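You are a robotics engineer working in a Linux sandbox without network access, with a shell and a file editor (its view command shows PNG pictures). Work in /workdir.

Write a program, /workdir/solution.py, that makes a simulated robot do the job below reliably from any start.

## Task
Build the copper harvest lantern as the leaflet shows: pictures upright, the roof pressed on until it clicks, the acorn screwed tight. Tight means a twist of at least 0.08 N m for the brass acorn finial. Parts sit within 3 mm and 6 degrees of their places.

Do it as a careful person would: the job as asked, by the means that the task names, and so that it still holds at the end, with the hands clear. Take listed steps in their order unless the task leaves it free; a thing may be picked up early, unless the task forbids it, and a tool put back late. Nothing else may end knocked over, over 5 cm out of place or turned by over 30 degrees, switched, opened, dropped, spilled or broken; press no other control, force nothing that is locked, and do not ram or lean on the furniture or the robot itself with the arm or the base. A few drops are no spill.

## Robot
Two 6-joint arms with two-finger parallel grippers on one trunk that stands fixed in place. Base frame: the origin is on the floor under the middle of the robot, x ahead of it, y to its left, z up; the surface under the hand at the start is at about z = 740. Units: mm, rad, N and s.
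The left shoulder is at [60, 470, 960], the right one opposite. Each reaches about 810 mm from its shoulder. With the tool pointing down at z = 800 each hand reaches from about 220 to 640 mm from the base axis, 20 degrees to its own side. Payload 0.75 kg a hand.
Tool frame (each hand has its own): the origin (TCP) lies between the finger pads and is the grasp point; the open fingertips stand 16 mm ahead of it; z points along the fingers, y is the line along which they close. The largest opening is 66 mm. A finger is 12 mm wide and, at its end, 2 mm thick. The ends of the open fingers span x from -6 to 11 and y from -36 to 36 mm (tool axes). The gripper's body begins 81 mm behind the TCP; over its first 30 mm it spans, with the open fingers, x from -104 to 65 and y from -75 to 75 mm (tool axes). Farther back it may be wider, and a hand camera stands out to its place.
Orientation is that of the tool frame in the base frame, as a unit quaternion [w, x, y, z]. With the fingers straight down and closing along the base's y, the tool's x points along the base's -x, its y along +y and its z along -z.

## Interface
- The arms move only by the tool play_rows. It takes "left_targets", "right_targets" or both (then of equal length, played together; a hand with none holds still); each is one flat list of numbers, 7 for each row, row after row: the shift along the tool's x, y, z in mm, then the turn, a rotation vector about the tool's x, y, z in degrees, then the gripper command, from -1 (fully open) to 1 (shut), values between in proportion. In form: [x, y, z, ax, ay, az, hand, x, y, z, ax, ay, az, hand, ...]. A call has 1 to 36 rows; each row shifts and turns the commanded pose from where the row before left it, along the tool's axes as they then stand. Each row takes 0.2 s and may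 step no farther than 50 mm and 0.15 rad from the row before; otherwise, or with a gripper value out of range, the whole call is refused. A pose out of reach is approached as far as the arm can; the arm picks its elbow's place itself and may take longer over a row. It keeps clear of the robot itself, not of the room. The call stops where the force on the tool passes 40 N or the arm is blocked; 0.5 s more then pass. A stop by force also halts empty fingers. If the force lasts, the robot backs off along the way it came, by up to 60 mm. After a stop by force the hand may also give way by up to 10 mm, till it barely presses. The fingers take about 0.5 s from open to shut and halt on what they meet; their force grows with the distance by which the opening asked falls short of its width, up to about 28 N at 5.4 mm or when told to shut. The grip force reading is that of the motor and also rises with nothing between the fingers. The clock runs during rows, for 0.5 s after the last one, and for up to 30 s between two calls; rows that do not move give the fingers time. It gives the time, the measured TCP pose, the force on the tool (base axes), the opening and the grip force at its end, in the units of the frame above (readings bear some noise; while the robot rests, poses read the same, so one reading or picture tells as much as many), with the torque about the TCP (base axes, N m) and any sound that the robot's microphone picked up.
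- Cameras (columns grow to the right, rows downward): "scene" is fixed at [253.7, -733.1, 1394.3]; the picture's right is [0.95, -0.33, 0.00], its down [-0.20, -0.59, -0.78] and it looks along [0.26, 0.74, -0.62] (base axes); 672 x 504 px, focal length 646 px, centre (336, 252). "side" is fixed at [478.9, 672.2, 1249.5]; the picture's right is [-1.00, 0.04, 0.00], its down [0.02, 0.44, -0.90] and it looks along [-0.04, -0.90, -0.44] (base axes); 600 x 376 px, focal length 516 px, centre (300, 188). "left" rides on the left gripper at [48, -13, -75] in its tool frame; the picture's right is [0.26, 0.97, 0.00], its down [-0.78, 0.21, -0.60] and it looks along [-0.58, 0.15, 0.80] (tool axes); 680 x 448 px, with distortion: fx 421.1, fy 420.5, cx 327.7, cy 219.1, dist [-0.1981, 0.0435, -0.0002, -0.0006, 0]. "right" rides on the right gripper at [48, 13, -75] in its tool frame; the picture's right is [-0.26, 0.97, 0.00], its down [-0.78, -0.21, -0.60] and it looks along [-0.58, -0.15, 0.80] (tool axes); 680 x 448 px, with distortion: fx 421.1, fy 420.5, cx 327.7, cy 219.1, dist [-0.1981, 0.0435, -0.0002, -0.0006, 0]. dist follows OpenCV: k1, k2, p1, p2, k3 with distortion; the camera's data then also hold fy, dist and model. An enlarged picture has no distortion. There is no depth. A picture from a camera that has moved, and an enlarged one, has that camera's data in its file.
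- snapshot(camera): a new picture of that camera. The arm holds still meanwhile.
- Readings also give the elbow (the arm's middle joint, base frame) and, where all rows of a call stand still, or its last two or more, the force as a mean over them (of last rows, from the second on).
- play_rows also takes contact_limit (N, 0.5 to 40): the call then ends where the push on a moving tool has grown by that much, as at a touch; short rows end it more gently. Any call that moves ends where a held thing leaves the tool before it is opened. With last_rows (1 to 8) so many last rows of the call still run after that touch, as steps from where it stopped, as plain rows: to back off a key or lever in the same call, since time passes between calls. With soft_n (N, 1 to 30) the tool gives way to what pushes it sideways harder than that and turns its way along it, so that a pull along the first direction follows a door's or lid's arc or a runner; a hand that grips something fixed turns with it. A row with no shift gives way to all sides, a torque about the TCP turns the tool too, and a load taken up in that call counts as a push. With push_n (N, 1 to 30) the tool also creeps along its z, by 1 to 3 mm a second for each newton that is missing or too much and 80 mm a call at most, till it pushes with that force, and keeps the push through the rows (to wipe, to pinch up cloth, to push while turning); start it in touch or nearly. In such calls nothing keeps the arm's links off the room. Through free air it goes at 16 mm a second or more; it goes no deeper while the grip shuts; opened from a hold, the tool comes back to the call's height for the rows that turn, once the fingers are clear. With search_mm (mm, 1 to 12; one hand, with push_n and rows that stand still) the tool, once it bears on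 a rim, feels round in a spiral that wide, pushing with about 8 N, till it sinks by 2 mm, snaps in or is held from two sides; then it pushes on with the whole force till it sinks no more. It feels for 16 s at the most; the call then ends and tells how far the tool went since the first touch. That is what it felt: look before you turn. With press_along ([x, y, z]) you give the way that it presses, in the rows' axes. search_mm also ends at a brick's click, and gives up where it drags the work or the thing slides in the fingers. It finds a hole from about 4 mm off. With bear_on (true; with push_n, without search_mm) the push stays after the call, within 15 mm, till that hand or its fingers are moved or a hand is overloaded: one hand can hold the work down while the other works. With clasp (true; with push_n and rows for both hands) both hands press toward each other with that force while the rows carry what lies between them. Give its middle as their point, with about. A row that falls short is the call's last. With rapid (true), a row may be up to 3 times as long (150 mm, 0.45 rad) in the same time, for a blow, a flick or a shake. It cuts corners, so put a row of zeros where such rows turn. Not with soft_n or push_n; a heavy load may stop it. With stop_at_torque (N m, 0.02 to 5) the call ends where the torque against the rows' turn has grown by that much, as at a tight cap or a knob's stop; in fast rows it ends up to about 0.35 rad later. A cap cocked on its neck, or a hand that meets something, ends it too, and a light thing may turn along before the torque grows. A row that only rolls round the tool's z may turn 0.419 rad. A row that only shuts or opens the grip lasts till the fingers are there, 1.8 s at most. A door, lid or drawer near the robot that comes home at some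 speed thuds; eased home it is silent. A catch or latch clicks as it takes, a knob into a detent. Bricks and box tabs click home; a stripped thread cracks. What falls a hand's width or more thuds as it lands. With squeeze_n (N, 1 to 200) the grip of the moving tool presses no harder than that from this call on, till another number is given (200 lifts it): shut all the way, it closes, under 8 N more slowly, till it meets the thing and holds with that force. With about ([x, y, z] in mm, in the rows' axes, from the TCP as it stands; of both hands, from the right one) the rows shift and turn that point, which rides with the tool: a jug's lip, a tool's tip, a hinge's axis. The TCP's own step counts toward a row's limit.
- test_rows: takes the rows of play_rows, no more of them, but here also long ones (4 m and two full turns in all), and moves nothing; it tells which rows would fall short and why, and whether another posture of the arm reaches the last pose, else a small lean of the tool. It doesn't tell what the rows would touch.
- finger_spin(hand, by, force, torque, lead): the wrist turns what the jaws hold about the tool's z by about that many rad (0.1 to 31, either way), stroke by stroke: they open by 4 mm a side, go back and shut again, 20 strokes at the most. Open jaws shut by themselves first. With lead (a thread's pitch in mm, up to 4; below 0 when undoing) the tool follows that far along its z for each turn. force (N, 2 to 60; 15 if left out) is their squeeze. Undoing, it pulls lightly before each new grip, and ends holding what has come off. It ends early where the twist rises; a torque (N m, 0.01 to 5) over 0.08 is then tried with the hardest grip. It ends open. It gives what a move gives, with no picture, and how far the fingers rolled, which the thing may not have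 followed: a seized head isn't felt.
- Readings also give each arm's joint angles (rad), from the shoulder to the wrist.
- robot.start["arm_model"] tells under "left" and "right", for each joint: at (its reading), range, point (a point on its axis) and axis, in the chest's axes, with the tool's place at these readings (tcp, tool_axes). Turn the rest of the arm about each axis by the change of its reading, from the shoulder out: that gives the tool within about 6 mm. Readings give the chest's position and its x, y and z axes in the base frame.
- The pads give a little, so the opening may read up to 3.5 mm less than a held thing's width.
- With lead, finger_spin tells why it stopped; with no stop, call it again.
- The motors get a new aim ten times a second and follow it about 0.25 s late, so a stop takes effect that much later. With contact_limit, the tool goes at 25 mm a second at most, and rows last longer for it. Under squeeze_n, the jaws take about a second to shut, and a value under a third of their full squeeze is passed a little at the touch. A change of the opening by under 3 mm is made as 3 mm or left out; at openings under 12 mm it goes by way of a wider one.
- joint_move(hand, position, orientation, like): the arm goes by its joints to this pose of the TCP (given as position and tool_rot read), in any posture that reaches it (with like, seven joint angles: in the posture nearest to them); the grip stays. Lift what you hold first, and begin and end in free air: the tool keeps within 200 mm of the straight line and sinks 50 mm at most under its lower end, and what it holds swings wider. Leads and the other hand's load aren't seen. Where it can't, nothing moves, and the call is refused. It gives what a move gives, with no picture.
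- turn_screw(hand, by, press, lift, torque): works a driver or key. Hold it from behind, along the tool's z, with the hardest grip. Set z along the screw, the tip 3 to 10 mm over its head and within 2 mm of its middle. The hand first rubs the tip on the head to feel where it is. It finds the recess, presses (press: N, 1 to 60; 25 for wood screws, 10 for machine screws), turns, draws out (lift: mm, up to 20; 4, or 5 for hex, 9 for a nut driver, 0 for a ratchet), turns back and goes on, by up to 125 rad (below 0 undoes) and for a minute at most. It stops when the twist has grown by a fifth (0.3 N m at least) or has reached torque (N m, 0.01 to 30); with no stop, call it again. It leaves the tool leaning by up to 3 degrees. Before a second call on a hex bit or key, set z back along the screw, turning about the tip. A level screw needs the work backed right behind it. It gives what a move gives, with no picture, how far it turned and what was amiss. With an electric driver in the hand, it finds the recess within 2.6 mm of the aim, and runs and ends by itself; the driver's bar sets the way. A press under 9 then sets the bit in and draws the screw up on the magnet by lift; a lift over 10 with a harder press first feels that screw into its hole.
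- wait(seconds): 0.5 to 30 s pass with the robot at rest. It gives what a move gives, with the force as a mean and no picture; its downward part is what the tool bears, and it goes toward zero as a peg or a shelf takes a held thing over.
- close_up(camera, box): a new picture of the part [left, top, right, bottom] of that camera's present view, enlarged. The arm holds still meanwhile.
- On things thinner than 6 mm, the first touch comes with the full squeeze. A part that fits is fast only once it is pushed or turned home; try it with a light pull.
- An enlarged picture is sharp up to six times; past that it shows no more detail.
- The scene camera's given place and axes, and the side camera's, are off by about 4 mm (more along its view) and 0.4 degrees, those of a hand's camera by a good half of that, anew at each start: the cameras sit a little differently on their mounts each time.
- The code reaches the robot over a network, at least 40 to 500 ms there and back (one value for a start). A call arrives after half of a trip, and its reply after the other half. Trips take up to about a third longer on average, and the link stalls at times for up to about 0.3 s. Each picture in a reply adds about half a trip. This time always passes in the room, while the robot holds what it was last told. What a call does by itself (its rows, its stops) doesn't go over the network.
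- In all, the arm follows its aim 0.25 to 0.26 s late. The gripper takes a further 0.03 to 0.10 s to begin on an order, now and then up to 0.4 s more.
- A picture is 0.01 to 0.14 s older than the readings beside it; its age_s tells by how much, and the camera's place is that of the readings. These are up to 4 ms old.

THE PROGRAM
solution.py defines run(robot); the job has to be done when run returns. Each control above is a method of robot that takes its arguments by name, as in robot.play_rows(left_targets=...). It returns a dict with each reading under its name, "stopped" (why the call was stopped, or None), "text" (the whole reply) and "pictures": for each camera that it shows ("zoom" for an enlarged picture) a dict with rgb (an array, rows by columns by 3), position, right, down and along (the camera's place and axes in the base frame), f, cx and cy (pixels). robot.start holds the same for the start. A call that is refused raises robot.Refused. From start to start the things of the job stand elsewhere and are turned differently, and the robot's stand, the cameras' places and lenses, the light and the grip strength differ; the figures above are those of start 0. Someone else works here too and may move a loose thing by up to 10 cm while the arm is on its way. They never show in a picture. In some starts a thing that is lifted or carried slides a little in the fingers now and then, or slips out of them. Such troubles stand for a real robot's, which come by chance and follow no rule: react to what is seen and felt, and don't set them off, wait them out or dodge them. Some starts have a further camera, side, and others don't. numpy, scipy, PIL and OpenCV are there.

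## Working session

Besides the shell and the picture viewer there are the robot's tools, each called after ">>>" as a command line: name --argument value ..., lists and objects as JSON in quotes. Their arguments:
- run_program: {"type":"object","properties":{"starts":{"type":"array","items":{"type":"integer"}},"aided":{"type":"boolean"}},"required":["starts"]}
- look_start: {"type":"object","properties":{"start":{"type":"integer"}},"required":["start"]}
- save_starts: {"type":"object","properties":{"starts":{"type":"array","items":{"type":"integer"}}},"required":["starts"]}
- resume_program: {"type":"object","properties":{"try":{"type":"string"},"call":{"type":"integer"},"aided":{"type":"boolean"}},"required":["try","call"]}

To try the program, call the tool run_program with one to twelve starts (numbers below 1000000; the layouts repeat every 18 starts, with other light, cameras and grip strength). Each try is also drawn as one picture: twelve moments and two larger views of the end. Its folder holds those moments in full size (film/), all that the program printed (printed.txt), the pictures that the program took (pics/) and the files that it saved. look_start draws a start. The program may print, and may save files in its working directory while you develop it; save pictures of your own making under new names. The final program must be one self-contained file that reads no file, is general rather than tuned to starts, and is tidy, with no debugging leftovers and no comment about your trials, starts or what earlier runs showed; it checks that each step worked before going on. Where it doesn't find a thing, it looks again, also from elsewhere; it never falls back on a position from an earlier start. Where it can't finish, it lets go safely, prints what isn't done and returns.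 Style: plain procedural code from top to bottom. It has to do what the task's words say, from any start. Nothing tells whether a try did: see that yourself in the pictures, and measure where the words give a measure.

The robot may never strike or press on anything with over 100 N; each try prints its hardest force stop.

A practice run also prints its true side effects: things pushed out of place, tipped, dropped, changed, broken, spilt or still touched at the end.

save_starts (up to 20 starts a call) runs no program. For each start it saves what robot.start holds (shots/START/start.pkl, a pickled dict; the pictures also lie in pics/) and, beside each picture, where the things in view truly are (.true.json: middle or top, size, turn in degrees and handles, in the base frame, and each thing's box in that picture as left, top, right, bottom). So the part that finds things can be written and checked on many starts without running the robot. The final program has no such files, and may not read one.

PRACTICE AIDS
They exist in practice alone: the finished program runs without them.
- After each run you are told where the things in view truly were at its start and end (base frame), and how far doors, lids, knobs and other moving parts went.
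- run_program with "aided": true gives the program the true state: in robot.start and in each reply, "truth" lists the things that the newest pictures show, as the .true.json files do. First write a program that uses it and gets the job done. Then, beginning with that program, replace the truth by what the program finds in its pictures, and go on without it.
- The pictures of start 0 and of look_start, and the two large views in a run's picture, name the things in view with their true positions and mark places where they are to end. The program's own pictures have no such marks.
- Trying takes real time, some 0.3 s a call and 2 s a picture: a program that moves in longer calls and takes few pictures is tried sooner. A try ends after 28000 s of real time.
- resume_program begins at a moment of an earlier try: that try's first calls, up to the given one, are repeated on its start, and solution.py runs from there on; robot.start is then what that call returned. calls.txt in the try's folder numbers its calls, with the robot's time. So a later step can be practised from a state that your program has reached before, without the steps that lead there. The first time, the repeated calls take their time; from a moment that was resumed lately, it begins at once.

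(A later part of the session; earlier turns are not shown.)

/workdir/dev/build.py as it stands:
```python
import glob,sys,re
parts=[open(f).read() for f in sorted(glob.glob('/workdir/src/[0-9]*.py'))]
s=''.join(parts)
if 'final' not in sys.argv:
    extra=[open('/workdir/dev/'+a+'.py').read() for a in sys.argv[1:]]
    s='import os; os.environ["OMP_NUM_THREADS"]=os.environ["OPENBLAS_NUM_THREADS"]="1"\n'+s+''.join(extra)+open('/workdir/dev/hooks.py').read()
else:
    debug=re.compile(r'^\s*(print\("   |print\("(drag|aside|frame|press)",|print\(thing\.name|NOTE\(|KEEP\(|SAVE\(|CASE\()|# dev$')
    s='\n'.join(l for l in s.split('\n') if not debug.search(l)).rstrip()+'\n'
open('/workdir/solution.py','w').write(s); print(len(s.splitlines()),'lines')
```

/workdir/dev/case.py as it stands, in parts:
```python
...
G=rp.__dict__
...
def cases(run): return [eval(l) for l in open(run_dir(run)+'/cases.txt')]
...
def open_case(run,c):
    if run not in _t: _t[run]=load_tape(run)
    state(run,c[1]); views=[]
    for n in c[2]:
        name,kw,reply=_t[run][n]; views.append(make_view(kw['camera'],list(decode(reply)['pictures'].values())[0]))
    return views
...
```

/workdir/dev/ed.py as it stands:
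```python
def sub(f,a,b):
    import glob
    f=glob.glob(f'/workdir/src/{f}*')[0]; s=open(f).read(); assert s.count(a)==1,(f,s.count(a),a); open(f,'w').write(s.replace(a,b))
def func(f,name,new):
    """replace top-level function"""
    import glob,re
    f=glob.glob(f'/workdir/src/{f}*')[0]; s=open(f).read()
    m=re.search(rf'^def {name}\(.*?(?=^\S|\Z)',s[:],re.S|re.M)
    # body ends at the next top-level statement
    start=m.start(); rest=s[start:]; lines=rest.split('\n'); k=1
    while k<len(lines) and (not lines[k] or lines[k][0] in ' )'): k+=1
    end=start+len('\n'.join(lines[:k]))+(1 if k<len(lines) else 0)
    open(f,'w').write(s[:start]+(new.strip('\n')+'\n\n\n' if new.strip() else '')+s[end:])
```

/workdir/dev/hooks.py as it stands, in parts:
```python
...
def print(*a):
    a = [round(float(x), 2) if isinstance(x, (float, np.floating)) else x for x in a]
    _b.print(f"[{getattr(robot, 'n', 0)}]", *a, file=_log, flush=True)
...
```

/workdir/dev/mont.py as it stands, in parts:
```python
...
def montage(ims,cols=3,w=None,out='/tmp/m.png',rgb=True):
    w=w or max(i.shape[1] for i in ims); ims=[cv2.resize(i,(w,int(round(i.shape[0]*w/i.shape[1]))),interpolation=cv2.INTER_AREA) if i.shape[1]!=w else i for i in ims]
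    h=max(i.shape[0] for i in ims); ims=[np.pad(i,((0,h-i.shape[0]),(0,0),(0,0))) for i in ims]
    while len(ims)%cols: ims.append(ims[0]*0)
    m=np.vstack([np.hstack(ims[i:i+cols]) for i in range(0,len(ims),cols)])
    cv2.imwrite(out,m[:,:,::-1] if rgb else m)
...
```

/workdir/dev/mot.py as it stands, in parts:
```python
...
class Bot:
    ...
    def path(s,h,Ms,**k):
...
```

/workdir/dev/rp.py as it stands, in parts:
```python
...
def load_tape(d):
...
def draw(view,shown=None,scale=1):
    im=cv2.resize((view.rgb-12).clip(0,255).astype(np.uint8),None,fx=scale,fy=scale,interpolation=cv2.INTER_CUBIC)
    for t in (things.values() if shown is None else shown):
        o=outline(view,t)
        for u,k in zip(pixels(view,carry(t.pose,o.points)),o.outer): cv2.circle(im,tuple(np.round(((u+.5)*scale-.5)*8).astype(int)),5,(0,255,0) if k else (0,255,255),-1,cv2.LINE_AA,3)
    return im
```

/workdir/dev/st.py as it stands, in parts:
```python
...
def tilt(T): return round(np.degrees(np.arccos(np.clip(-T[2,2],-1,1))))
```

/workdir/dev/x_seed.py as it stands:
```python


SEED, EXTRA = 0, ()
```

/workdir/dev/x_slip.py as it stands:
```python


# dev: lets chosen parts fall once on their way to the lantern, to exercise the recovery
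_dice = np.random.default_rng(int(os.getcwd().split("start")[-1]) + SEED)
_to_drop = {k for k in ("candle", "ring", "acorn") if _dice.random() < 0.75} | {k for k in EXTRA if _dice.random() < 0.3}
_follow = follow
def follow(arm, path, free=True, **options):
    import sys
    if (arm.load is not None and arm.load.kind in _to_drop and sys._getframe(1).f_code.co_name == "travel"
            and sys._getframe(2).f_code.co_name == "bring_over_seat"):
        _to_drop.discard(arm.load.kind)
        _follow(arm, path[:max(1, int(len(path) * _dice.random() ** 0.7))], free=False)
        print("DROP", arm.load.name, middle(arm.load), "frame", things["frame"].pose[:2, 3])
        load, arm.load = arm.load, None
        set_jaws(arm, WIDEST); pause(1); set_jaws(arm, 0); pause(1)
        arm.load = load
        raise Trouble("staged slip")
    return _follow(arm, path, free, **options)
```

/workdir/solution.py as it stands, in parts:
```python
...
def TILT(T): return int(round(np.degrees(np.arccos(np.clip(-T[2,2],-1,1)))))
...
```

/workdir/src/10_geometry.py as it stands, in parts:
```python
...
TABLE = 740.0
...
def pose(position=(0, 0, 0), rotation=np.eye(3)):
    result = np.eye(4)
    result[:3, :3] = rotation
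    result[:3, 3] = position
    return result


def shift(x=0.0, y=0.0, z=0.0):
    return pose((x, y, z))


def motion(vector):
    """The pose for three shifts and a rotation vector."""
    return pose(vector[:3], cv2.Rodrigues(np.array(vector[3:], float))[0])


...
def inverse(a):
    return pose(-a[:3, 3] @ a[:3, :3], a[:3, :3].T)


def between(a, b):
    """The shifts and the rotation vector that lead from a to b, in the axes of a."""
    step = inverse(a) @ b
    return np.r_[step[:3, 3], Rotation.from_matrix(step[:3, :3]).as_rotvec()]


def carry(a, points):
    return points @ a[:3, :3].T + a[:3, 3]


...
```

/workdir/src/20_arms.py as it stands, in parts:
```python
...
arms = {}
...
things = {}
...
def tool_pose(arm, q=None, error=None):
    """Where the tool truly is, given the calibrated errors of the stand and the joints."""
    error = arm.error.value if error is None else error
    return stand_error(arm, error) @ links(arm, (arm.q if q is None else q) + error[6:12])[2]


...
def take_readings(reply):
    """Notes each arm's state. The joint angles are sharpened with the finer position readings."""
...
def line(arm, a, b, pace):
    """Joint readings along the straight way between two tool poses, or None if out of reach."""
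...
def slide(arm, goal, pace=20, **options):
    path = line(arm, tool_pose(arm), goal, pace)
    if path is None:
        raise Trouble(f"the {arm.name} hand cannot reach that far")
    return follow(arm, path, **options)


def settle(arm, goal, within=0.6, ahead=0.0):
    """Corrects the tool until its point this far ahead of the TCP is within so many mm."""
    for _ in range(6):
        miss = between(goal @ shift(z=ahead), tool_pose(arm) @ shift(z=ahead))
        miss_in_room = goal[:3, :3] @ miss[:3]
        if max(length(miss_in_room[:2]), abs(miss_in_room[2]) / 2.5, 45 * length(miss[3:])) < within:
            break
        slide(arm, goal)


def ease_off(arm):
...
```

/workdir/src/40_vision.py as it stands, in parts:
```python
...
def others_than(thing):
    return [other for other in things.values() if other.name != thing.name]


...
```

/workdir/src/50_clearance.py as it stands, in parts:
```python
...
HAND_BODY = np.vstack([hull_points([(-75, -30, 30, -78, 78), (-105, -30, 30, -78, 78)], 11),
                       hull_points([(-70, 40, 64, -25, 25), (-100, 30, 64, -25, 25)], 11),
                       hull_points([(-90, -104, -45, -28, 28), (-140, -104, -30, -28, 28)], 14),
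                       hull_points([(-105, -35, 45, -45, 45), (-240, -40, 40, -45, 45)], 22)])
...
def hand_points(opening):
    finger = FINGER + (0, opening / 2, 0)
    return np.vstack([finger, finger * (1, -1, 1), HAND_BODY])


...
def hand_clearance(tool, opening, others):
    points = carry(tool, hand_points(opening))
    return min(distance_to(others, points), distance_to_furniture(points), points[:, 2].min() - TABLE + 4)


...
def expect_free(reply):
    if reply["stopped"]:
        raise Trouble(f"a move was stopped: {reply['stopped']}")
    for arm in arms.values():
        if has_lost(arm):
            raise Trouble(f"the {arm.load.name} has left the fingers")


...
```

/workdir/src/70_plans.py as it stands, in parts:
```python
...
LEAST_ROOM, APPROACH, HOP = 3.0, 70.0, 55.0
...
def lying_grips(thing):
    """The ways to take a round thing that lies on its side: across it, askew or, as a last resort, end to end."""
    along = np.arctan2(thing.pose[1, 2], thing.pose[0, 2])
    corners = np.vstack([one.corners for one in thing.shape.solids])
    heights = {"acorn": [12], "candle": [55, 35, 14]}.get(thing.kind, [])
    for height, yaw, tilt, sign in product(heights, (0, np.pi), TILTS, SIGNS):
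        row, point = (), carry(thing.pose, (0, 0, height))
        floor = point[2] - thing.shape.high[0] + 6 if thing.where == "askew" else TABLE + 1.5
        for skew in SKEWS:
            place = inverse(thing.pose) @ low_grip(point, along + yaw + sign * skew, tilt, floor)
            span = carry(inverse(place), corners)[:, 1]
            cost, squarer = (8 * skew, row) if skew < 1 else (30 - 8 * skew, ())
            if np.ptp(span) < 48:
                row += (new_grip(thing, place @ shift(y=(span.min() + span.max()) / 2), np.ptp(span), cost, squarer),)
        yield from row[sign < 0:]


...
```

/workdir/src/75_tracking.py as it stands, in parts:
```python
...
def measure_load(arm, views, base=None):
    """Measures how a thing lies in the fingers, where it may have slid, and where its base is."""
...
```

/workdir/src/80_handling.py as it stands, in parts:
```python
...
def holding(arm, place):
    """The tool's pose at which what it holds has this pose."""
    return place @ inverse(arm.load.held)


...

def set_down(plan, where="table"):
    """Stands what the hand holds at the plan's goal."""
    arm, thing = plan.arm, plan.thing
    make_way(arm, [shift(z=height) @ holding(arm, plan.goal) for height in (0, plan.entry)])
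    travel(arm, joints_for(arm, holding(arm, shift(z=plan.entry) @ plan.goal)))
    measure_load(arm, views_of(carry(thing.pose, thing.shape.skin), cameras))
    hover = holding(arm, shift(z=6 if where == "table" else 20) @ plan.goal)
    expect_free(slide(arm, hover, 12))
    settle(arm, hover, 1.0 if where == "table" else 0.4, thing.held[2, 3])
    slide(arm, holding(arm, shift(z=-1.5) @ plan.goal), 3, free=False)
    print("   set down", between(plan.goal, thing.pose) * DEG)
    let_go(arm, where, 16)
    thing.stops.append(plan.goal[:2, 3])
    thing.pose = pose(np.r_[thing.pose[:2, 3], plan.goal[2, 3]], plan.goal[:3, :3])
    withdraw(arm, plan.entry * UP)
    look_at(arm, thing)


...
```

```bash
cd /workdir; grep -A14 "^\[535\] aside" runs/043_start131/log.txt | grep -v STOP | cut -c1-220; python3 - <<'E'
import sys; sys.path.insert(0,'/workdir/dev')
from case import *
cs=[c for c in cases('043_start131') if 535<c[1]<575]; print(cs)
c=[c for c in cs if c[0]=='load'][0]; vs=open_case('043_start131',c); arm=arms['left']; a=things['acorn']
print('before',tilt(tool_pose(arm)),a.pose[:3,2],a.pose[:3,3])
ims=[draw(v) for v in vs] if 0 else []
measure_load(arm,vs); print('after',a.pose[:3,2],a.pose[:3,3])
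montage([draw(v) for v in vs])
t=load_tape('043_start131'); take_readings(t[557][2]); tool=tool_pose(arm); pts=carry(tool,hand_points(arm.opening)); k=pts[:,2].argmin(); print('at stop',tilt(tool),tool[:3,3],'lowest',pts[k],hand_points(arm.opening)[k])
E
```

```text
[535] aside acorn left 44 44 [538.5  204.72 754.3 ] 15.65
[541]    look acorn [-0.05 -0.92 -0.06 -0.91 -0.01 -0.11] 0.83 0.73 3 0.71 0.98
[548]    look acorn [-0.17 -0.18  0.5  -0.22 -0.01 -0.03] 0.87 0.68 3 0.69 1.16 | 0.75 0.99
[551]    took 31.5 [ 0.16  0.06 -0.65 -0.16  0.2   0.1 ] [33.6 26.5 28.7 31.9]
[553]    anew 44 [508.5  174.72 754.3 ] 5.11
[555]    load [  4.65  -0.12  -0.07   0.63 -13.63  -7.84] 0.5 left 0.50 0.38 1.65 | 0.47 1.43 | 0.56 0.91
[563]    set down [-28.45   9.04   3.89   1.2   -0.22   1.25]
[572]    look acorn [  0.13  -5.23  -1.71 -14.36  -0.02  -1.72] 0.86 0.74 3 0.44 3.13 | 0.76 0.96
[572] aside acorn left 0 0 [508.5  264.72 754.3 ] 5.58
[578]    look acorn [-0.11  0.48  0.52 -0.29 -0.01 -0.04] 0.87 0.76 3 0.78 0.99
[585]    look acorn [-0.13 -0.19  0.08  0.04 -0.01  0.  ] 0.87 0.76 3 0.75 0.95
[('look', 541, [539, 540, 541], ('left', 'acorn')), ('look', 548, [546, 547, 548], ('left', 'acorn')), ('load', 555, [555], ('left', None)), ('look', 572, [570, 571, 572], ('left', 'acorn'))]
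before 43 [-0.5  -0.86 -0.11] [508.39 173.78 809.48]
   load [  4.65  -0.12  -0.07   0.63 -13.63  -7.84] 0.5 left 0.50 0.38 1.65 | 0.47 1.43 | 0.56 0.91
after [-0.49 -0.86  0.13] [508.58 174.34 804.86]
at stop 60 [498.74 152.03 782.53] lowest [397.75  65.86 736.97] [-104.   28.  -90.]
```

View /tmp/m.png

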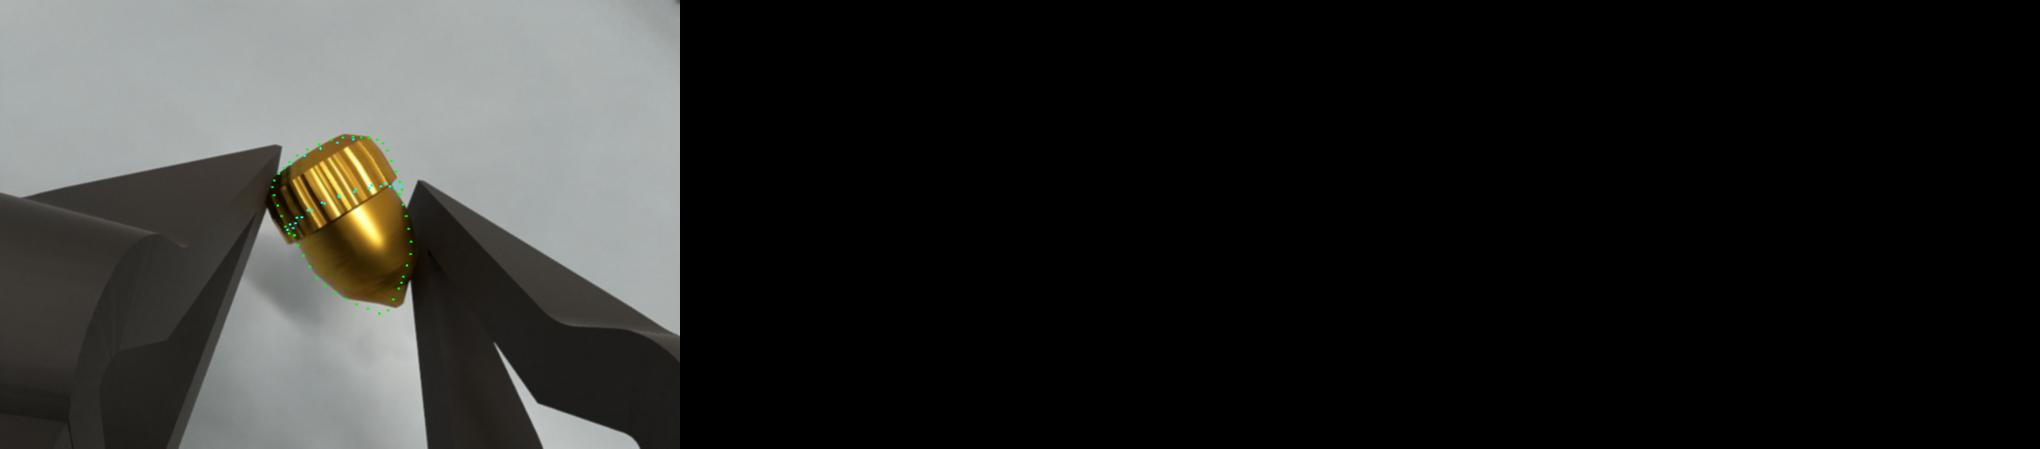

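```bash
cd /workdir && sed -n 68,92p src/30_shapes.py; grep -n "corners" src/4*.py src/7*.py src/8*.py src/9*.py; grep -n "settle(" src/*.py
```

```text
def make_shape(solids, colour, turns, rests=(np.eye(4),), filling=()):
    """A thing's shape: edges to match, a field of distances, and points in its body and on its skin.

    It looks the same in so many turns about its axis (0 if round), and lies on a table in its rests.
    """
    bulk = solids + list(filling)
    low, high = np.min([s.low for s in bulk], axis=0), np.max([s.high for s in bulk], axis=0)
    corner = VOXEL * np.floor((low - AURA) / VOXEL)
    grid = np.stack(np.meshgrid(*[np.arange(a, b + AURA, VOXEL) for a, b in zip(corner, high)], indexing="ij"), -1)
    full = np.zeros(grid.shape[:3], bool)
    for one in bulk:
        box = tuple(slice(int(a), int(b) + 2) for a, b in zip((one.low - corner) / VOXEL, (one.high - corner) / VOXEL))
        full[box] |= depth(one, grid[box]) < 0.8
    field = ndimage.distance_transform_edt(~full, VOXEL) - ndimage.distance_transform_edt(full, VOXEL) + VOXEL * full
    skin = grid[full & ~ndimage.binary_erosion(full)]
    return Record(solids=solids, bulk=bulk, edges=edge_points(solids), colour=np.array(colour), turns=turns,
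                  rests=rests, low=low, high=high, centre=(low + high) / 2, radius=length(high - low) / 2,
                  corner=corner, field=field.astype(np.float32), skin=thinned(skin, 6), body=grid[full])


def some_body_points(shape, count):
    return shape.body[np.random.default_rng(0).choice(len(shape.body), count)]

src/40_vision.py:302:            corners = pixels(view, carry(other.pose, one.corners))
src/40_vision.py:303:            if in_picture(view, corners, -300).all():
src/40_vision.py:304:                cv2.fillConvexPoly(free, cv2.convexHull(corners.round().astype(np.int32)), 0)
src/70_plans.py:36:    corners = np.vstack([one.corners for one in thing.shape.solids])
src/70_plans.py:43:            span = carry(inverse(place), corners)[:, 1]
src/75_tracking.py:112:    solids = [solid(carry(inverse(thing.pose) @ rider.pose, one.corners))
src/20_arms.py:183:def settle(arm, goal, within=0.6, ahead=0.0):
src/80_handling.py:40:    settle(arm, close, 1.2)
src/80_handling.py:44:    settle(arm, take, 0.8)
src/80_handling.py:154:    settle(arm, hover, 1.0 if where == "table" else 0.4, thing.held[2, 3])
src/90_job.py:119:        settle(arm, goal, 0.4, thing.held[2, 3])
src/90_job.py:158:        settle(arm, holding(arm, shift(z=1.5) @ frame.pose @ seat), 0.35)
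src/90_job.py:195:    settle(arm, shift(z=15) @ roof.pose @ grip, 1.0)
src/90_job.py:290:        settle(arm, acorn_grip(arm), 0.6)
```

```bash
cd /workdir && python3 - <<'E'
import sys; sys.path.insert(0,'dev')
from ed import *
sub('30','''def some_body_points(shape, count):''','''def corners_of(shape):
    return np.vstack([one.corners for one in shape.solids])


def some_body_points(shape, count):''')
sub('70','''    along = np.arctan2(thing.pose[1, 2], thing.pose[0, 2])
    corners = np.vstack([one.corners for one in thing.shape.solids])
''','''    along, corners = np.arctan2(thing.pose[1, 2], thing.pose[0, 2]), corners_of(thing.shape)
''')
sub('80','''def set_down(plan, where="table"):''','''def pose_to_put(plan):
    """The tool's pose at the plan's goal, corrected for how the thing lies in the fingers as far as there is room."""
    arm, thing = plan.arm, plan.thing
    planned, corners = plan.goal @ plan.grip.pose, corners_of(thing.shape)
    for share in np.linspace(1, 0, 6):
        tool = planned @ motion(share * between(planned, holding(arm, plan.goal)))
        tool[2, 3] += carry(plan.goal, corners)[:, 2].min() - carry(tool @ thing.held, corners)[:, 2].min()
        if (hand_clearance(tool, arm.opening, others_than(thing)) > 0 and carry(tool, HAND_BODY)[:, 2].min() > TABLE - 1
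                and line(arm, tool_pose(arm), tool, 12)):
            break
    print("   put share", share, TILT(tool))
    return tool


def set_down(plan, where="table"):''')
sub('80','''    hover = holding(arm, shift(z=6 if where == "table" else 20) @ plan.goal)
''','''    put = pose_to_put(plan)
    hover = shift(z=6 if where == "table" else 20) @ put
''')
sub('80','''    slide(arm, holding(arm, shift(z=-1.5) @ plan.goal), 3, free=False)''','''    slide(arm, shift(z=-1.5) @ put, 3, free=False)''')
sub('20','''            break
        slide(arm, goal)
''','''            break
        expect_free(slide(arm, goal))
''')
E
python3 - <<'E'
import sys; sys.path.insert(0,'/workdir/dev')
from case import *
G['TILT']=tilt
c=[c for c in cases('043_start131') if c[1]==555][0]; vs=open_case('043_start131',c); arm=arms['left']; a=things['acorn']
goal=shift(z=-HOP)@a.pose; plan=Record(arm=arm,thing=a,goal=goal,grip=Record(pose=inverse(a.held)))
print('before',tilt(pose_to_put(plan)))
measure_load(arm,vs); t=pose_to_put(plan); print('naive',tilt(holding(arm,goal)),carry(holding(arm,goal),HAND_BODY)[:,2].min(),'now',tilt(t),carry(t,HAND_BODY)[:,2].min(),carry(t,hand_points(arm.opening))[:,2].min(),carry(t@a.held,corners_of(a.shape))[:,2].min())
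E
grep -h "set down" runs/03[2379]_*/log.txt runs/04*/log.txt | tr -d '[]' | awk '{d=sqrt($4^2+$5^2+$6^2); n++; if(d>6) print} END{print n}'; grep -h -B3 "set down" runs/03[2379]_*/log.txt runs/04*/log.txt | grep "   load" | tr -d '[]' | awk '{r=sqrt($6^2+$7^2+$8^2); n++; if(r>9) print $1,$3,$4,$5,$6,$7,$8,$9} END{print n}'
```

```text
   put share 1.0 43
before 43
   load [  4.65  -0.12  -0.07   0.63 -13.63  -7.84] 0.5 left 0.50 0.38 1.65 | 0.47 1.43 | 0.56 0.91
   put share 0.2 46
naive 59 712.1324736893051 now 46 743.7674347806869 743.7674347806869 739.9703261044385
704    set down  2.81 -2.37  5.44 -0.32 -0.88  0.12
917    set down  4.03  4.27  6.34  0.65 -0.72  0.14
820    set down  0.89 -2.06 -6.28  0.42  0.39 -0.65
563    set down -28.45   9.04   3.89   1.2   -0.22   1.25
159
158
```

```bash
cd /workdir; python3 dev/sym.py 0 17 noise > /tmp/s1.txt 2>&1 & cd /workdir; python3 dev/sym.py 18 35 noise > /tmp/s2.txt 2>&1; wait; cat /tmp/s1.txt /tmp/s2.txt | cut -c1-200
```

```text
Still running in the background as job /tmp/bash_jobs.1000/2e61bb53ed6f (pid 6680).
```

```bash
cd /workdir && cat /tmp/s1.txt /tmp/s2.txt | cut -c1-200 | awk '{printf "%s | ", $0} NR%2==0{print ""}'; sed -i 's/^SEED, EXTRA = .*/SEED, EXTRA = 1000, ()/' dev/x_seed.py; sed -i 's/_dice.random() < 0.75/_dice.random() < 0.6/' dev/x_slip.py; python3 dev/build.py keep x_seed x_slip
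```

```text
0 0 ok   27s [289. -24.] aside 2  | 1 1 ok   27s [284. -25.] aside 2  | 
2 2 ok   37s [257. -22.] aside 3  | 3 3 ok   23s [275. -32.] aside 2  | 
4 4 ok   36s [297. -23.] aside 3  | 5 5 ok   28s [277. -22.] aside 3  | 
6 6 ok   26s [294. -23.] aside 3  | 7 7 ok   22s [283. -13.] aside 2  | 
8 8 ok   21s [276. -24.] aside 3  | 9 9 ok   41s [ 282. -107.] aside 4  lower_to<set_in<set_pane_in:frame | 
10 10 ok   36s [283. -32.] aside 3  | 11 11 ok   44s [294. -18.] aside 3  | 
12 12 ok   19s [300. 207.] aside 1  | 13 13 ok   27s [290. -29.] aside 2  | 
14 14 ok   24s [280. -46.] aside 1  | 15 15 ok   27s [266. -39.] aside 1  | 
16 16 ok   25s [380. -80.] aside 2  | 17 17 ok   26s [293. -35.] aside 2  | 
18 0 ok   45s [279. -10.] aside 3  | 19 1 ok   26s [294. -13.] aside 2  | 
20 2 ok   43s [289. -41.] aside 5  | 21 3 ok   42s [297. -30.] aside 5  | 
22 4 ok   36s [293. -34.] aside 3  | 23 5 ok   33s [267. -16.] aside 3  | 
24 6 ok   38s [287. -43.] aside 5  | 25 7 ok   33s [278. -10.] aside 3  | 
26 8 ok   26s [287.  -6.] aside 3  | 27 9 ok   50s [269. -81.] aside 4  lower_to<set_in<set_pane_in:frame | 
28 10 ok   79s [279. -28.] aside 6  | 29 11 ok   59s [281. -38.] aside 4  | 
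30 12 ok   22s [288. 197.] aside 1  | 31 13 ok   34s [292. -36.] aside 4  | 
32 14 ok   25s [297. -37.] aside 1  | 33 15 ok   33s [284. -42.] aside 2  | 
34 16 ok   33s [382. -86.] aside 2  | 35 17 ok   44s [297. -16.] aside 4  | 
2617 lines
```

>>> run_program --starts '[131,9,124,3,4,6,10,13]'

```text
start 131: the program ran to its end; ended at 1710 s after 1033 calls; force stops 0; side effects: none; picture: runs/044_start131/film.png
truly, at the start (base frame, mm): copper lantern frame middle [407.0, 41.0, 804.0], turned -132.0 degrees; slim flameless candle middle [601.0, -100.0, 787.0], turned 83.0 degrees; red berry ring middle [374.0, 259.0, 746.0], turned -169.0 degrees; wide pumpkin pane middle [448.0, -189.0, 803.0], turned -115.0 degrees; wide pumpkin pane middle [379.0, -157.0, 803.0], turned -115.0 degrees; narrow leaf pane middle [413.0, -173.0, 803.0], turned -115.0 degrees; narrow leaf pane middle [344.0, -141.0, 803.0], turned -115.0 degrees; copper lantern roof middle [608.0, 277.0, 772.0], turned 67.0 degrees; brass acorn finial middle [576.0, 42.0, 752.0], turned -139.0 degrees; pane holder middle [398.0, -166.0, 752.0], turned -115.0 degrees
truly, at the end (base frame, mm): copper lantern frame middle [311.0, -25.0, 804.0], turned -140.0 degrees; slim flameless candle middle [311.0, -25.0, 803.0], turned 73.0 degrees; red berry ring middle [311.0, -26.0, 768.0], turned -76.0 degrees; wide pumpkin pane middle [334.0, -52.0, 811.0], turned -140.0 degrees; wide pumpkin pane middle [288.0, 3.0, 811.0], turned -140.0 degrees; narrow leaf pane middle [274.0, -55.0, 811.0], turned -50.0 degrees; narrow leaf pane middle [348.0, 6.0, 811.0], turned 130.0 degrees; copper lantern roof middle [311.0, -25.0, 894.0], turned 40.0 degrees; brass acorn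 finial middle [311.0, -25.0, 936.0], turned 20.0 degrees

start 9: the program ran to its end; ended at 1921 s after 1228 calls; force stops 0; side effects: none; picture: runs/044_start9/film.png
truly, at the start (base frame, mm): copper lantern frame middle [356.0, 41.0, 804.0], turned 162.0 degrees; slim flameless candle middle [510.0, 150.0, 787.0], turned 163.0 degrees; red berry ring middle [305.0, 226.0, 746.0], turned -93.0 degrees; wide pumpkin pane middle [632.0, -29.0, 803.0], turned -105.0 degrees; wide pumpkin pane middle [559.0, -9.0, 803.0], turned -105.0 degrees; narrow leaf pane middle [596.0, -19.0, 803.0], turned -105.0 degrees; narrow leaf pane middle [522.0, 1.0, 803.0], turned -105.0 degrees; copper lantern roof middle [502.0, 301.0, 772.0], turned 78.0 degrees; brass acorn finial middle [540.0, -179.0, 752.0], turned -154.0 degrees; pane holder middle [579.0, -15.0, 752.0], turned -105.0 degrees
truly, at the end (base frame, mm): copper lantern frame middle [290.0, -99.0, 804.0], turned 155.0 degrees; slim flameless candle middle [290.0, -99.0, 803.0], turned 98.0 degrees; red berry ring middle [290.0, -98.0, 768.0], turned 2.0 degrees; wide pumpkin pane middle [274.0, -131.0, 811.0], turned 155.0 degrees; wide pumpkin pane middle [304.0, -66.0, 811.0], turned -25.0 degrees; narrow leaf pane middle [246.0, -78.0, 811.0], turned -115.0 degrees; narrow leaf pane middle [333.0, -118.0, 811.0], turned 65.0 degrees; copper lantern roof middle [290.0, -99.0, 894.0], turned 155.0 degrees; brass acorn finial middle [290.0, -99.0, 936.0], turned -88.0 degrees

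start 124: the program ran to its end; ended at 2149 s after 1142 calls; force stops 0; side effects: none; picture: runs/044_start124/film.png
truly, at the start (base frame, mm): copper lantern frame middle [518.0, 60.0, 804.0], turned -113.0 degrees; slim flameless candle middle [279.0, -70.0, 787.0], turned 122.0 degrees; red berry ring middle [284.0, 6.0, 746.0], turned -7.0 degrees; wide pumpkin pane middle [600.0, -169.0, 803.0], turned -99.0 degrees; wide pumpkin pane middle [525.0, -157.0, 803.0], turned -99.0 degrees; narrow leaf pane middle [562.0, -163.0, 803.0], turned -99.0 degrees; narrow leaf pane middle [487.0, -151.0, 803.0], turned -99.0 degrees; copper lantern roof middle [349.0, 205.0, 772.0], turned -161.0 degrees; brass acorn finial middle [299.0, -139.0, 752.0], turned -115.0 degrees; pane holder middle [546.0, -160.0, 752.0], turned -99.0 degrees
truly, at the end (base frame, mm): copper lantern frame middle [283.0, -29.0, 804.0], turned -121.0 degrees; slim flameless candle middle [284.0, -29.0, 803.0], turned -76.0 degrees; red berry ring middle [285.0, -28.0, 768.0], turned 141.0 degrees; wide pumpkin pane middle [252.0, -10.0, 811.0], turned -121.0 degrees; wide pumpkin pane middle [314.0, -47.0, 811.0], turned -121.0 degrees; narrow leaf pane middle [258.0, -70.0, 811.0], turned 149.0 degrees; narrow leaf pane middle [308.0, 12.0, 811.0], turned 149.0 degrees; copper lantern roof middle [283.0, -29.0, 894.0], turned 59.0 degrees; brass acorn finial middle [283.0, -29.0, 936.0], turned -48.0 degrees

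start 3: the program ran to its end; ended at 1866 s after 1113 calls; force stops 0; side effects: none; picture: runs/044_start3/film.png
truly, at the start (base frame, mm): copper lantern frame middle [329.0, 78.0, 804.0], turned 114.0 degrees; slim flameless candle middle [545.0, -132.0, 787.0], turned 30.0 degrees; red berry ring middle [403.0, -146.0, 746.0], turned -143.0 degrees; wide pumpkin pane middle [606.0, -299.0, 803.0], turned -99.0 degrees; wide pumpkin pane middle [531.0, -288.0, 803.0], turned -99.0 degrees; narrow leaf pane middle [568.0, -293.0, 803.0], turned -99.0 degrees; narrow leaf pane middle [493.0, -282.0, 803.0], turned -99.0 degrees; copper lantern roof middle [556.0, 107.0, 772.0], turned -75.0 degrees; brass acorn finial middle [464.0, -45.0, 752.0], turned -86.0 degrees
truly, at the end (base frame, mm): copper lantern frame middle [286.0, -22.0, 804.0], turned 106.0 degrees; slim flameless candle middle [286.0, -22.0, 803.0], turned -73.0 degrees; red berry ring middle [286.0, -21.0, 768.0], turned -139.0 degrees; wide pumpkin pane middle [251.0, -32.0, 811.0], turned -74.0 degrees; wide pumpkin pane middle [321.0, -12.0, 811.0], turned -74.0 degrees; narrow leaf pane middle [300.0, -67.0, 811.0], turned 16.0 degrees; narrow leaf pane middle [273.0, 25.0, 811.0], turned -164.0 degrees; copper lantern roof middle [286.0, -22.0, 894.0], turned -74.0 degrees; brass acorn finial middle [286.0, -22.0, 936.0], turned 128.0 degrees

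start 4: the program ran to its end; ended at 2368 s after 1296 calls; force stops 0; side effects: none; picture: runs/044_start4/film.png
truly, at the start (base frame, mm): copper lantern frame middle [586.0, -120.0, 804.0], turned 34.0 degrees; slim flameless candle middle [446.0, -115.0, 787.0], turned -41.0 degrees; red berry ring middle [356.0, 189.0, 746.0], turned -36.0 degrees; wide pumpkin pane middle [579.0, -284.0, 803.0], turned -74.0 degrees; wide pumpkin pane middle [506.0, -304.0, 803.0], turned -74.0 degrees; narrow leaf pane middle [542.0, -294.0, 803.0], turned -74.0 degrees; narrow leaf pane middle [469.0, -315.0, 803.0], turned -74.0 degrees; copper lantern roof middle [541.0, 175.0, 772.0], turned 152.0 degrees; brass acorn finial middle [418.0, 7.0, 752.0], turned -177.0 degrees; pane holder middle [526.0, -299.0, 752.0], turned -74.0 degrees
truly, at the end (base frame, mm): copper lantern frame middle [285.0, -25.0, 804.0], turned 18.0 degrees; slim flameless candle middle [284.0, -26.0, 803.0], turned -154.0 degrees; red berry ring middle [285.0, -26.0, 768.0], turned -10.0 degrees; wide pumpkin pane middle [273.0, 9.0, 811.0], turned 18.0 degrees; wide pumpkin pane middle [296.0, -59.0, 811.0], turned 18.0 degrees; narrow leaf pane middle [330.0, -11.0, 811.0], turned -72.0 degrees; copper lantern roof middle [285.0, -25.0, 894.0], turned -162.0 degrees; brass acorn finial middle [285.0, -25.0, 936.0], turned -16.0 degrees

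start 6: the program ran to its end; ended at 2945 s after 976 calls; force stops 0; side effects: none; picture: runs/044_start6/film.png
truly, at the start (base frame, mm): copper lantern frame middle [501.0, 47.0, 804.0], turned -84.0 degrees; slim flameless candle middle [566.0, -207.0, 787.0], turned 51.0 degrees; red berry ring middle [495.0, 190.0, 746.0], turned -21.0 degrees; wide pumpkin pane middle [457.0, -183.0, 803.0], turned -77.0 degrees; wide pumpkin pane middle [383.0, -200.0, 803.0], turned -77.0 degrees; narrow leaf pane middle [420.0, -192.0, 803.0], turned -77.0 degrees; narrow leaf pane middle [346.0, -209.0, 803.0], turned -77.0 degrees; copper lantern roof middle [360.0, 67.0, 772.0], turned 82.0 degrees; brass acorn finial middle [430.0, -75.0, 752.0], turned -124.0 degrees; pane holder middle [403.0, -196.0, 752.0], turned -77.0 degrees
truly, at the end (base frame, mm): copper lantern frame middle [282.0, -27.0, 804.0], turned -82.0 degrees; slim flameless candle middle [883.0, -436.0, 760.0], turned 137.0 degrees; red berry ring middle [495.0, 190.0, 746.0], turned -21.0 degrees; wide pumpkin pane middle [463.0, -181.0, 803.0], turned -77.0 degrees; wide pumpkin pane middle [383.0, -200.0, 803.0], turned -77.0 degrees; narrow leaf pane middle [418.0, -192.0, 803.0], turned -77.0 degrees; narrow leaf pane middle [346.0, -209.0, 803.0], turned -77.0 degrees; copper lantern roof middle [348.0, 249.0, 772.0], turned -120.0 degrees; brass acorn finial middle [353.0, -62.0, 752.0], turned 176.0 degrees

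start 10: the program ran to its end; ended at 649 s after 213 calls; force stops 0; side effects: none; picture: runs/044_start10/film.png
truly, at the start (base frame, mm): copper lantern frame middle [550.0, -1.0, 804.0], turned -77.0 degrees; slim flameless candle middle [424.0, 32.0, 787.0], turned 144.0 degrees; red berry ring middle [435.0, 136.0, 746.0], turned -27.0 degrees; wide pumpkin pane middle [481.0, -189.0, 803.0], turned -75.0 degrees; wide pumpkin pane middle [407.0, -209.0, 803.0], turned -75.0 degrees; narrow leaf pane middle [444.0, -199.0, 803.0], turned -75.0 degrees; narrow leaf pane middle [371.0, -219.0, 803.0], turned -75.0 degrees; copper lantern roof middle [504.0, 331.0, 772.0], turned -144.0 degrees; brass acorn finial middle [358.0, -66.0, 752.0], turned -127.0 degrees; pane holder middle [428.0, -203.0, 752.0], turned -75.0 degrees
truly, at the end (base frame, mm): copper lantern frame middle [291.0, -32.0, 804.0], turned -78.0 degrees; slim flameless candle middle [198.0, -39.0, 760.0], turned 168.0 degrees; red berry ring middle [435.0, 136.0, 746.0], turned -27.0 degrees; wide pumpkin pane middle [481.0, -189.0, 803.0], turned -75.0 degrees; wide pumpkin pane middle [407.0, -209.0, 803.0], turned -75.0 degrees; narrow leaf pane middle [444.0, -199.0, 803.0], turned -75.0 degrees; narrow leaf pane middle [371.0, -219.0, 803.0], turned -75.0 degrees; copper lantern roof middle [504.0, 331.0, 772.0], turned -144.0 degrees; brass acorn finial middle [416.0, 460.0, 752.0], turned -90.0 degrees

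start 13: the program ran to its end; ended at 1635 s after 974 calls; force stops 0; side effects: none; picture: runs/044_start13/film.png
truly, at the start (base frame, mm): copper lantern frame middle [563.0, 38.0, 804.0], turned -13.0 degrees; slim flameless candle middle [284.0, 20.0, 787.0], turned -95.0 degrees; red berry ring middle [432.0, 227.0, 746.0], turned 146.0 degrees; wide pumpkin pane middle [471.0, -188.0, 803.0], turned -79.0 degrees; wide pumpkin pane middle [397.0, -203.0, 803.0], turned -79.0 degrees; narrow leaf pane middle [434.0, -195.0, 803.0], turned -79.0 degrees; narrow leaf pane middle [359.0, -210.0, 803.0], turned -79.0 degrees; copper lantern roof middle [589.0, 267.0, 772.0], turned -148.0 degrees; brass acorn finial middle [390.0, 94.0, 752.0], turned 94.0 degrees; pane holder middle [417.0, -198.0, 752.0], turned -79.0 degrees
truly, at the end (base frame, mm): copper lantern frame middle [290.0, -21.0, 804.0], turned -15.0 degrees; slim flameless candle middle [291.0, -22.0, 803.0], turned -111.0 degrees; red berry ring middle [291.0, -23.0, 768.0], turned -178.0 degrees; wide pumpkin pane middle [281.0, -57.0, 811.0], turned 165.0 degrees; wide pumpkin pane middle [300.0, 13.0, 811.0], turned 165.0 degrees; narrow leaf pane middle [244.0, -9.0, 811.0], turned 75.0 degrees; narrow leaf pane middle [337.0, -34.0, 811.0], turned 75.0 degrees; copper lantern roof middle [290.0, -21.0, 894.0], turned 165.0 degrees; brass acorn finial middle [290.0, -21.0, 936.0], turned -161.0 degrees
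```

```bash
cd /workdir; for s in 131 9 124 3 4 6 10 13; do echo "== $s"; grep "DROP\|Trouble\|Giving\|built\|shove\|put share 0\|^\[[0-9]*\] drag frame" runs/044_start$s/log.txt | grep -v "staged slip" | cut -c1-130 | uniq -f1; done; grep -c "find again" runs/044_start6/log.txt; grep "find again" runs/044_start6/log.txt | head -8 | cut -c1-120; grep "pane" runs/044_start4/log.txt | grep seated | cut -c1-130
```

```text
== 131
[34] drag frame left [[-81.0, -21.0, 0.0], [-111.0, -71.0, 0.0]] 0.6
[160] DROP ring [368.55 232.24 825.18] frame [299.41 -25.4 ]
[614] Trouble: the acorn is not where it was.
[696] DROP acorn [408.81 124.91 964.91] frame [299.24 -24.78]
[1033] The lantern is built.
== 9
[34] drag frame right [[0.0, 0.0, 0.0], [-66.0, -143.0, 0.0]] 0.66
[126] DROP candle [316.41  -8.22 889.57] frame [290.73 -97.27]
[270] DROP ring [291.34 -88.27 899.6 ] frame [290.53 -96.76]
[903] DROP acorn [ 343.68 -140.14  961.17] frame [291.14 -96.12]
[1228] The lantern is built.
== 124
[103] drag frame left [[0.0, 0.0, 0.0], [-241.0, -86.0, 0.0]] 0.71
[151] DROP candle [ 305.31 -123.84  949.55] frame [288.17 -15.25]
[281] DROP ring [452.1  204.09 938.89] frame [287.66 -15.57]
[689] Trouble: the acorn is not where it was.
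[777] DROP acorn [ 314.74 -111.47  957.53] frame [288.81 -15.72]
[1142] The lantern is built.
== 3
[35] drag frame left [[0.0, 0.0, 0.0], [-53.0, -110.0, 0.0]] 0.6
[83] DROP candle [326.48 -90.76 986.81] frame [287.45 -24.19]
[225] DROP ring [302.39 -54.29 904.59] frame [287.46 -24.9 ]
[737] DROP acorn [302.   -58.42 963.4 ] frame [288.83 -25.42]
[1113] The lantern is built.
== 4
[67] drag frame right [[-266.0, 23.0, 0.0], [-306.0, 93.0, 0.0]] 1.51
[112] DROP candle [ 315.04 -180.93  944.78] frame [285.02 -37.2 ]
[279] Trouble: the ring is not where it was.
[330] DROP ring [293.42  44.04 920.22] frame [285.25 -36.96]
[818] Trouble: a move was stopped: stopped in row 24 (left hand): the held thing left the tool; the commanded pose is now the meas
[936] DROP acorn [303.2  -16.03 970.05] frame [285.22 -37.29]
[1296] The lantern is built.
== 6
[74] drag frame left [[-145.0, -27.0, 0.0], [-225.0, -77.0, 0.0]] 0.86
[118] DROP candle [ 426.21 -159.28  976.66] frame [285.58 -27.93]
[247] Trouble: the candle is not to be found.
[976] Giving up: the candle is not to be found.
== 10
[98] drag frame right [[0.0, 0.0, 0.0], [-268.0, -29.0, 0.0]] 1.6
[139] DROP candle [293.47 -26.4  934.75] frame [287.68 -32.12]
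[180] Trouble: no hand can move the candle.
[213] Giving up: no hand can move the candle.
== 13
[73] drag frame left [[-122.0, -59.0, 0.0], [-282.0, -69.0, 0.0]] 1.18
[167] Trouble: the ring is not where it was.
[224] DROP ring [348.36 161.24 985.99] frame [286.53 -25.34]
[974] The lantern is built.
29
[160]    find again candle 0.27 [681.77  22.36 759.99] table
[160]    find again acorn 0.83 [362.74 -46.57 754.45] table
[189]    find again candle 0.26 [703.85 123.15 760.03] table
[217]    find again candle 0.35 [709.47 170.3  760.14] table
[247]    find again candle 0.36 [711.39 171.68 759.91] table
[281]    find again candle 0.16 [740.43 -49.61 759.86] table
[310]    find again candle 0.36 [719.73 241.12 759.96] table
[338]    find again candle 0.26 [714.94 202.35 759.94] table
[514]    seated first wide pane [-0.09 -0.42 -0.7  -0.21 -0.04  0.47] 0.86 0.15 0.85 1.01
[565]    seated second wide pane [ 0.01 -0.32 -0.41 -0.28  0.04 -0.03] 0.88 0.13 0.88 1.03
[634]    seated second narrow pane [ 0.4   0.15 -0.67 -0.1  -0.11  0.73] 0.88 0.14 
[682]    seated first narrow pane [-0.91 -0.01 -0.59 -0.18 -0.02  0.25] 0.91 0.16 
```

View /workdir/runs/044_start4/film.png

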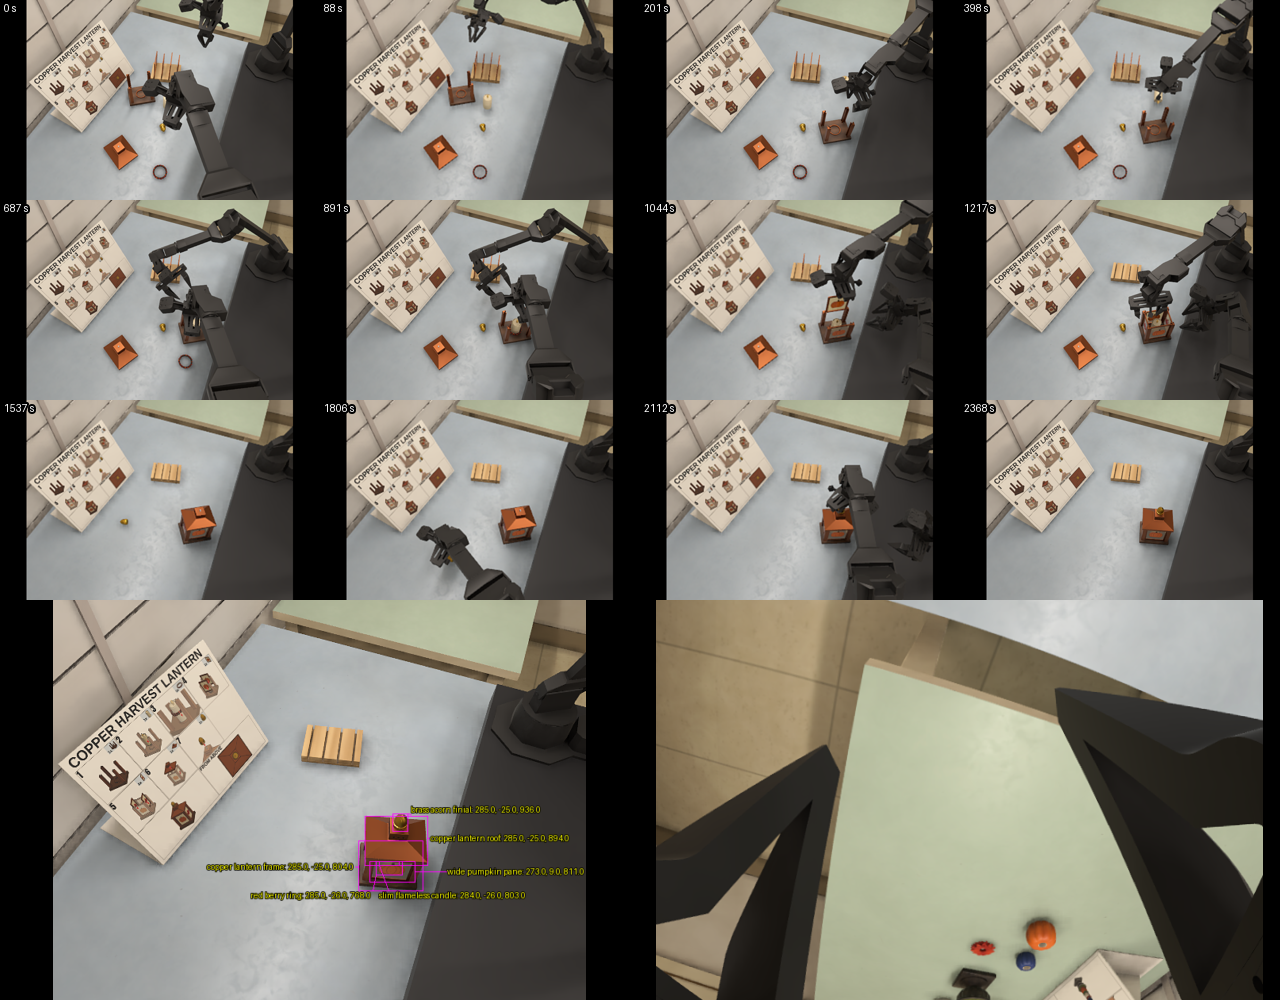

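```bash
cd /workdir && python3 dev/build.py final && python3 dev/lint.py; grep -n "print(" solution.py | grep -v footprint; grep -n "DEG\|TILT(\|NOTE\|KEEP\|SAVE\|CASE\|# dev" solution.py; cp solution.py keep/final_045.py && rm -rf keep/src_045 && cp -r src keep/src_045 && md5sum solution.py; diff keep/final_041.py solution.py | grep -c '^[<>]'
```

```text
2487 lines
unused top: []
meet_robot shadows {'robot'}
attrs never read: []
2457:            print(f"Trouble: {trouble}.")
2485:        print(f"Giving up: {trouble}.")
2487:    print("Not done: " + "; ".join(name for name, _ in to_do) + "." if to_do else "The lantern is built.")
55f889fb27ae37841f0e5d50e15b9e60  solution.py
56
```

```bash
cd /workdir && md5sum solution.py keep/final_045.py && wc -l solution.py && python3 dev/lint.py && ls runs | tail -20
```

```text
55f889fb27ae37841f0e5d50e15b9e60  solution.py
55f889fb27ae37841f0e5d50e15b9e60  keep/final_045.py
2487 solution.py
unused top: []
meet_robot shadows {'robot'}
attrs never read: []
041_start126
041_start127
041_start128
041_start129
041_start130
041_start131
042_start14
042_start8
043_start101
043_start124
043_start129
043_start131
044_start10
044_start124
044_start13
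044_start131
044_start3
044_start4
044_start6
044_start9
```

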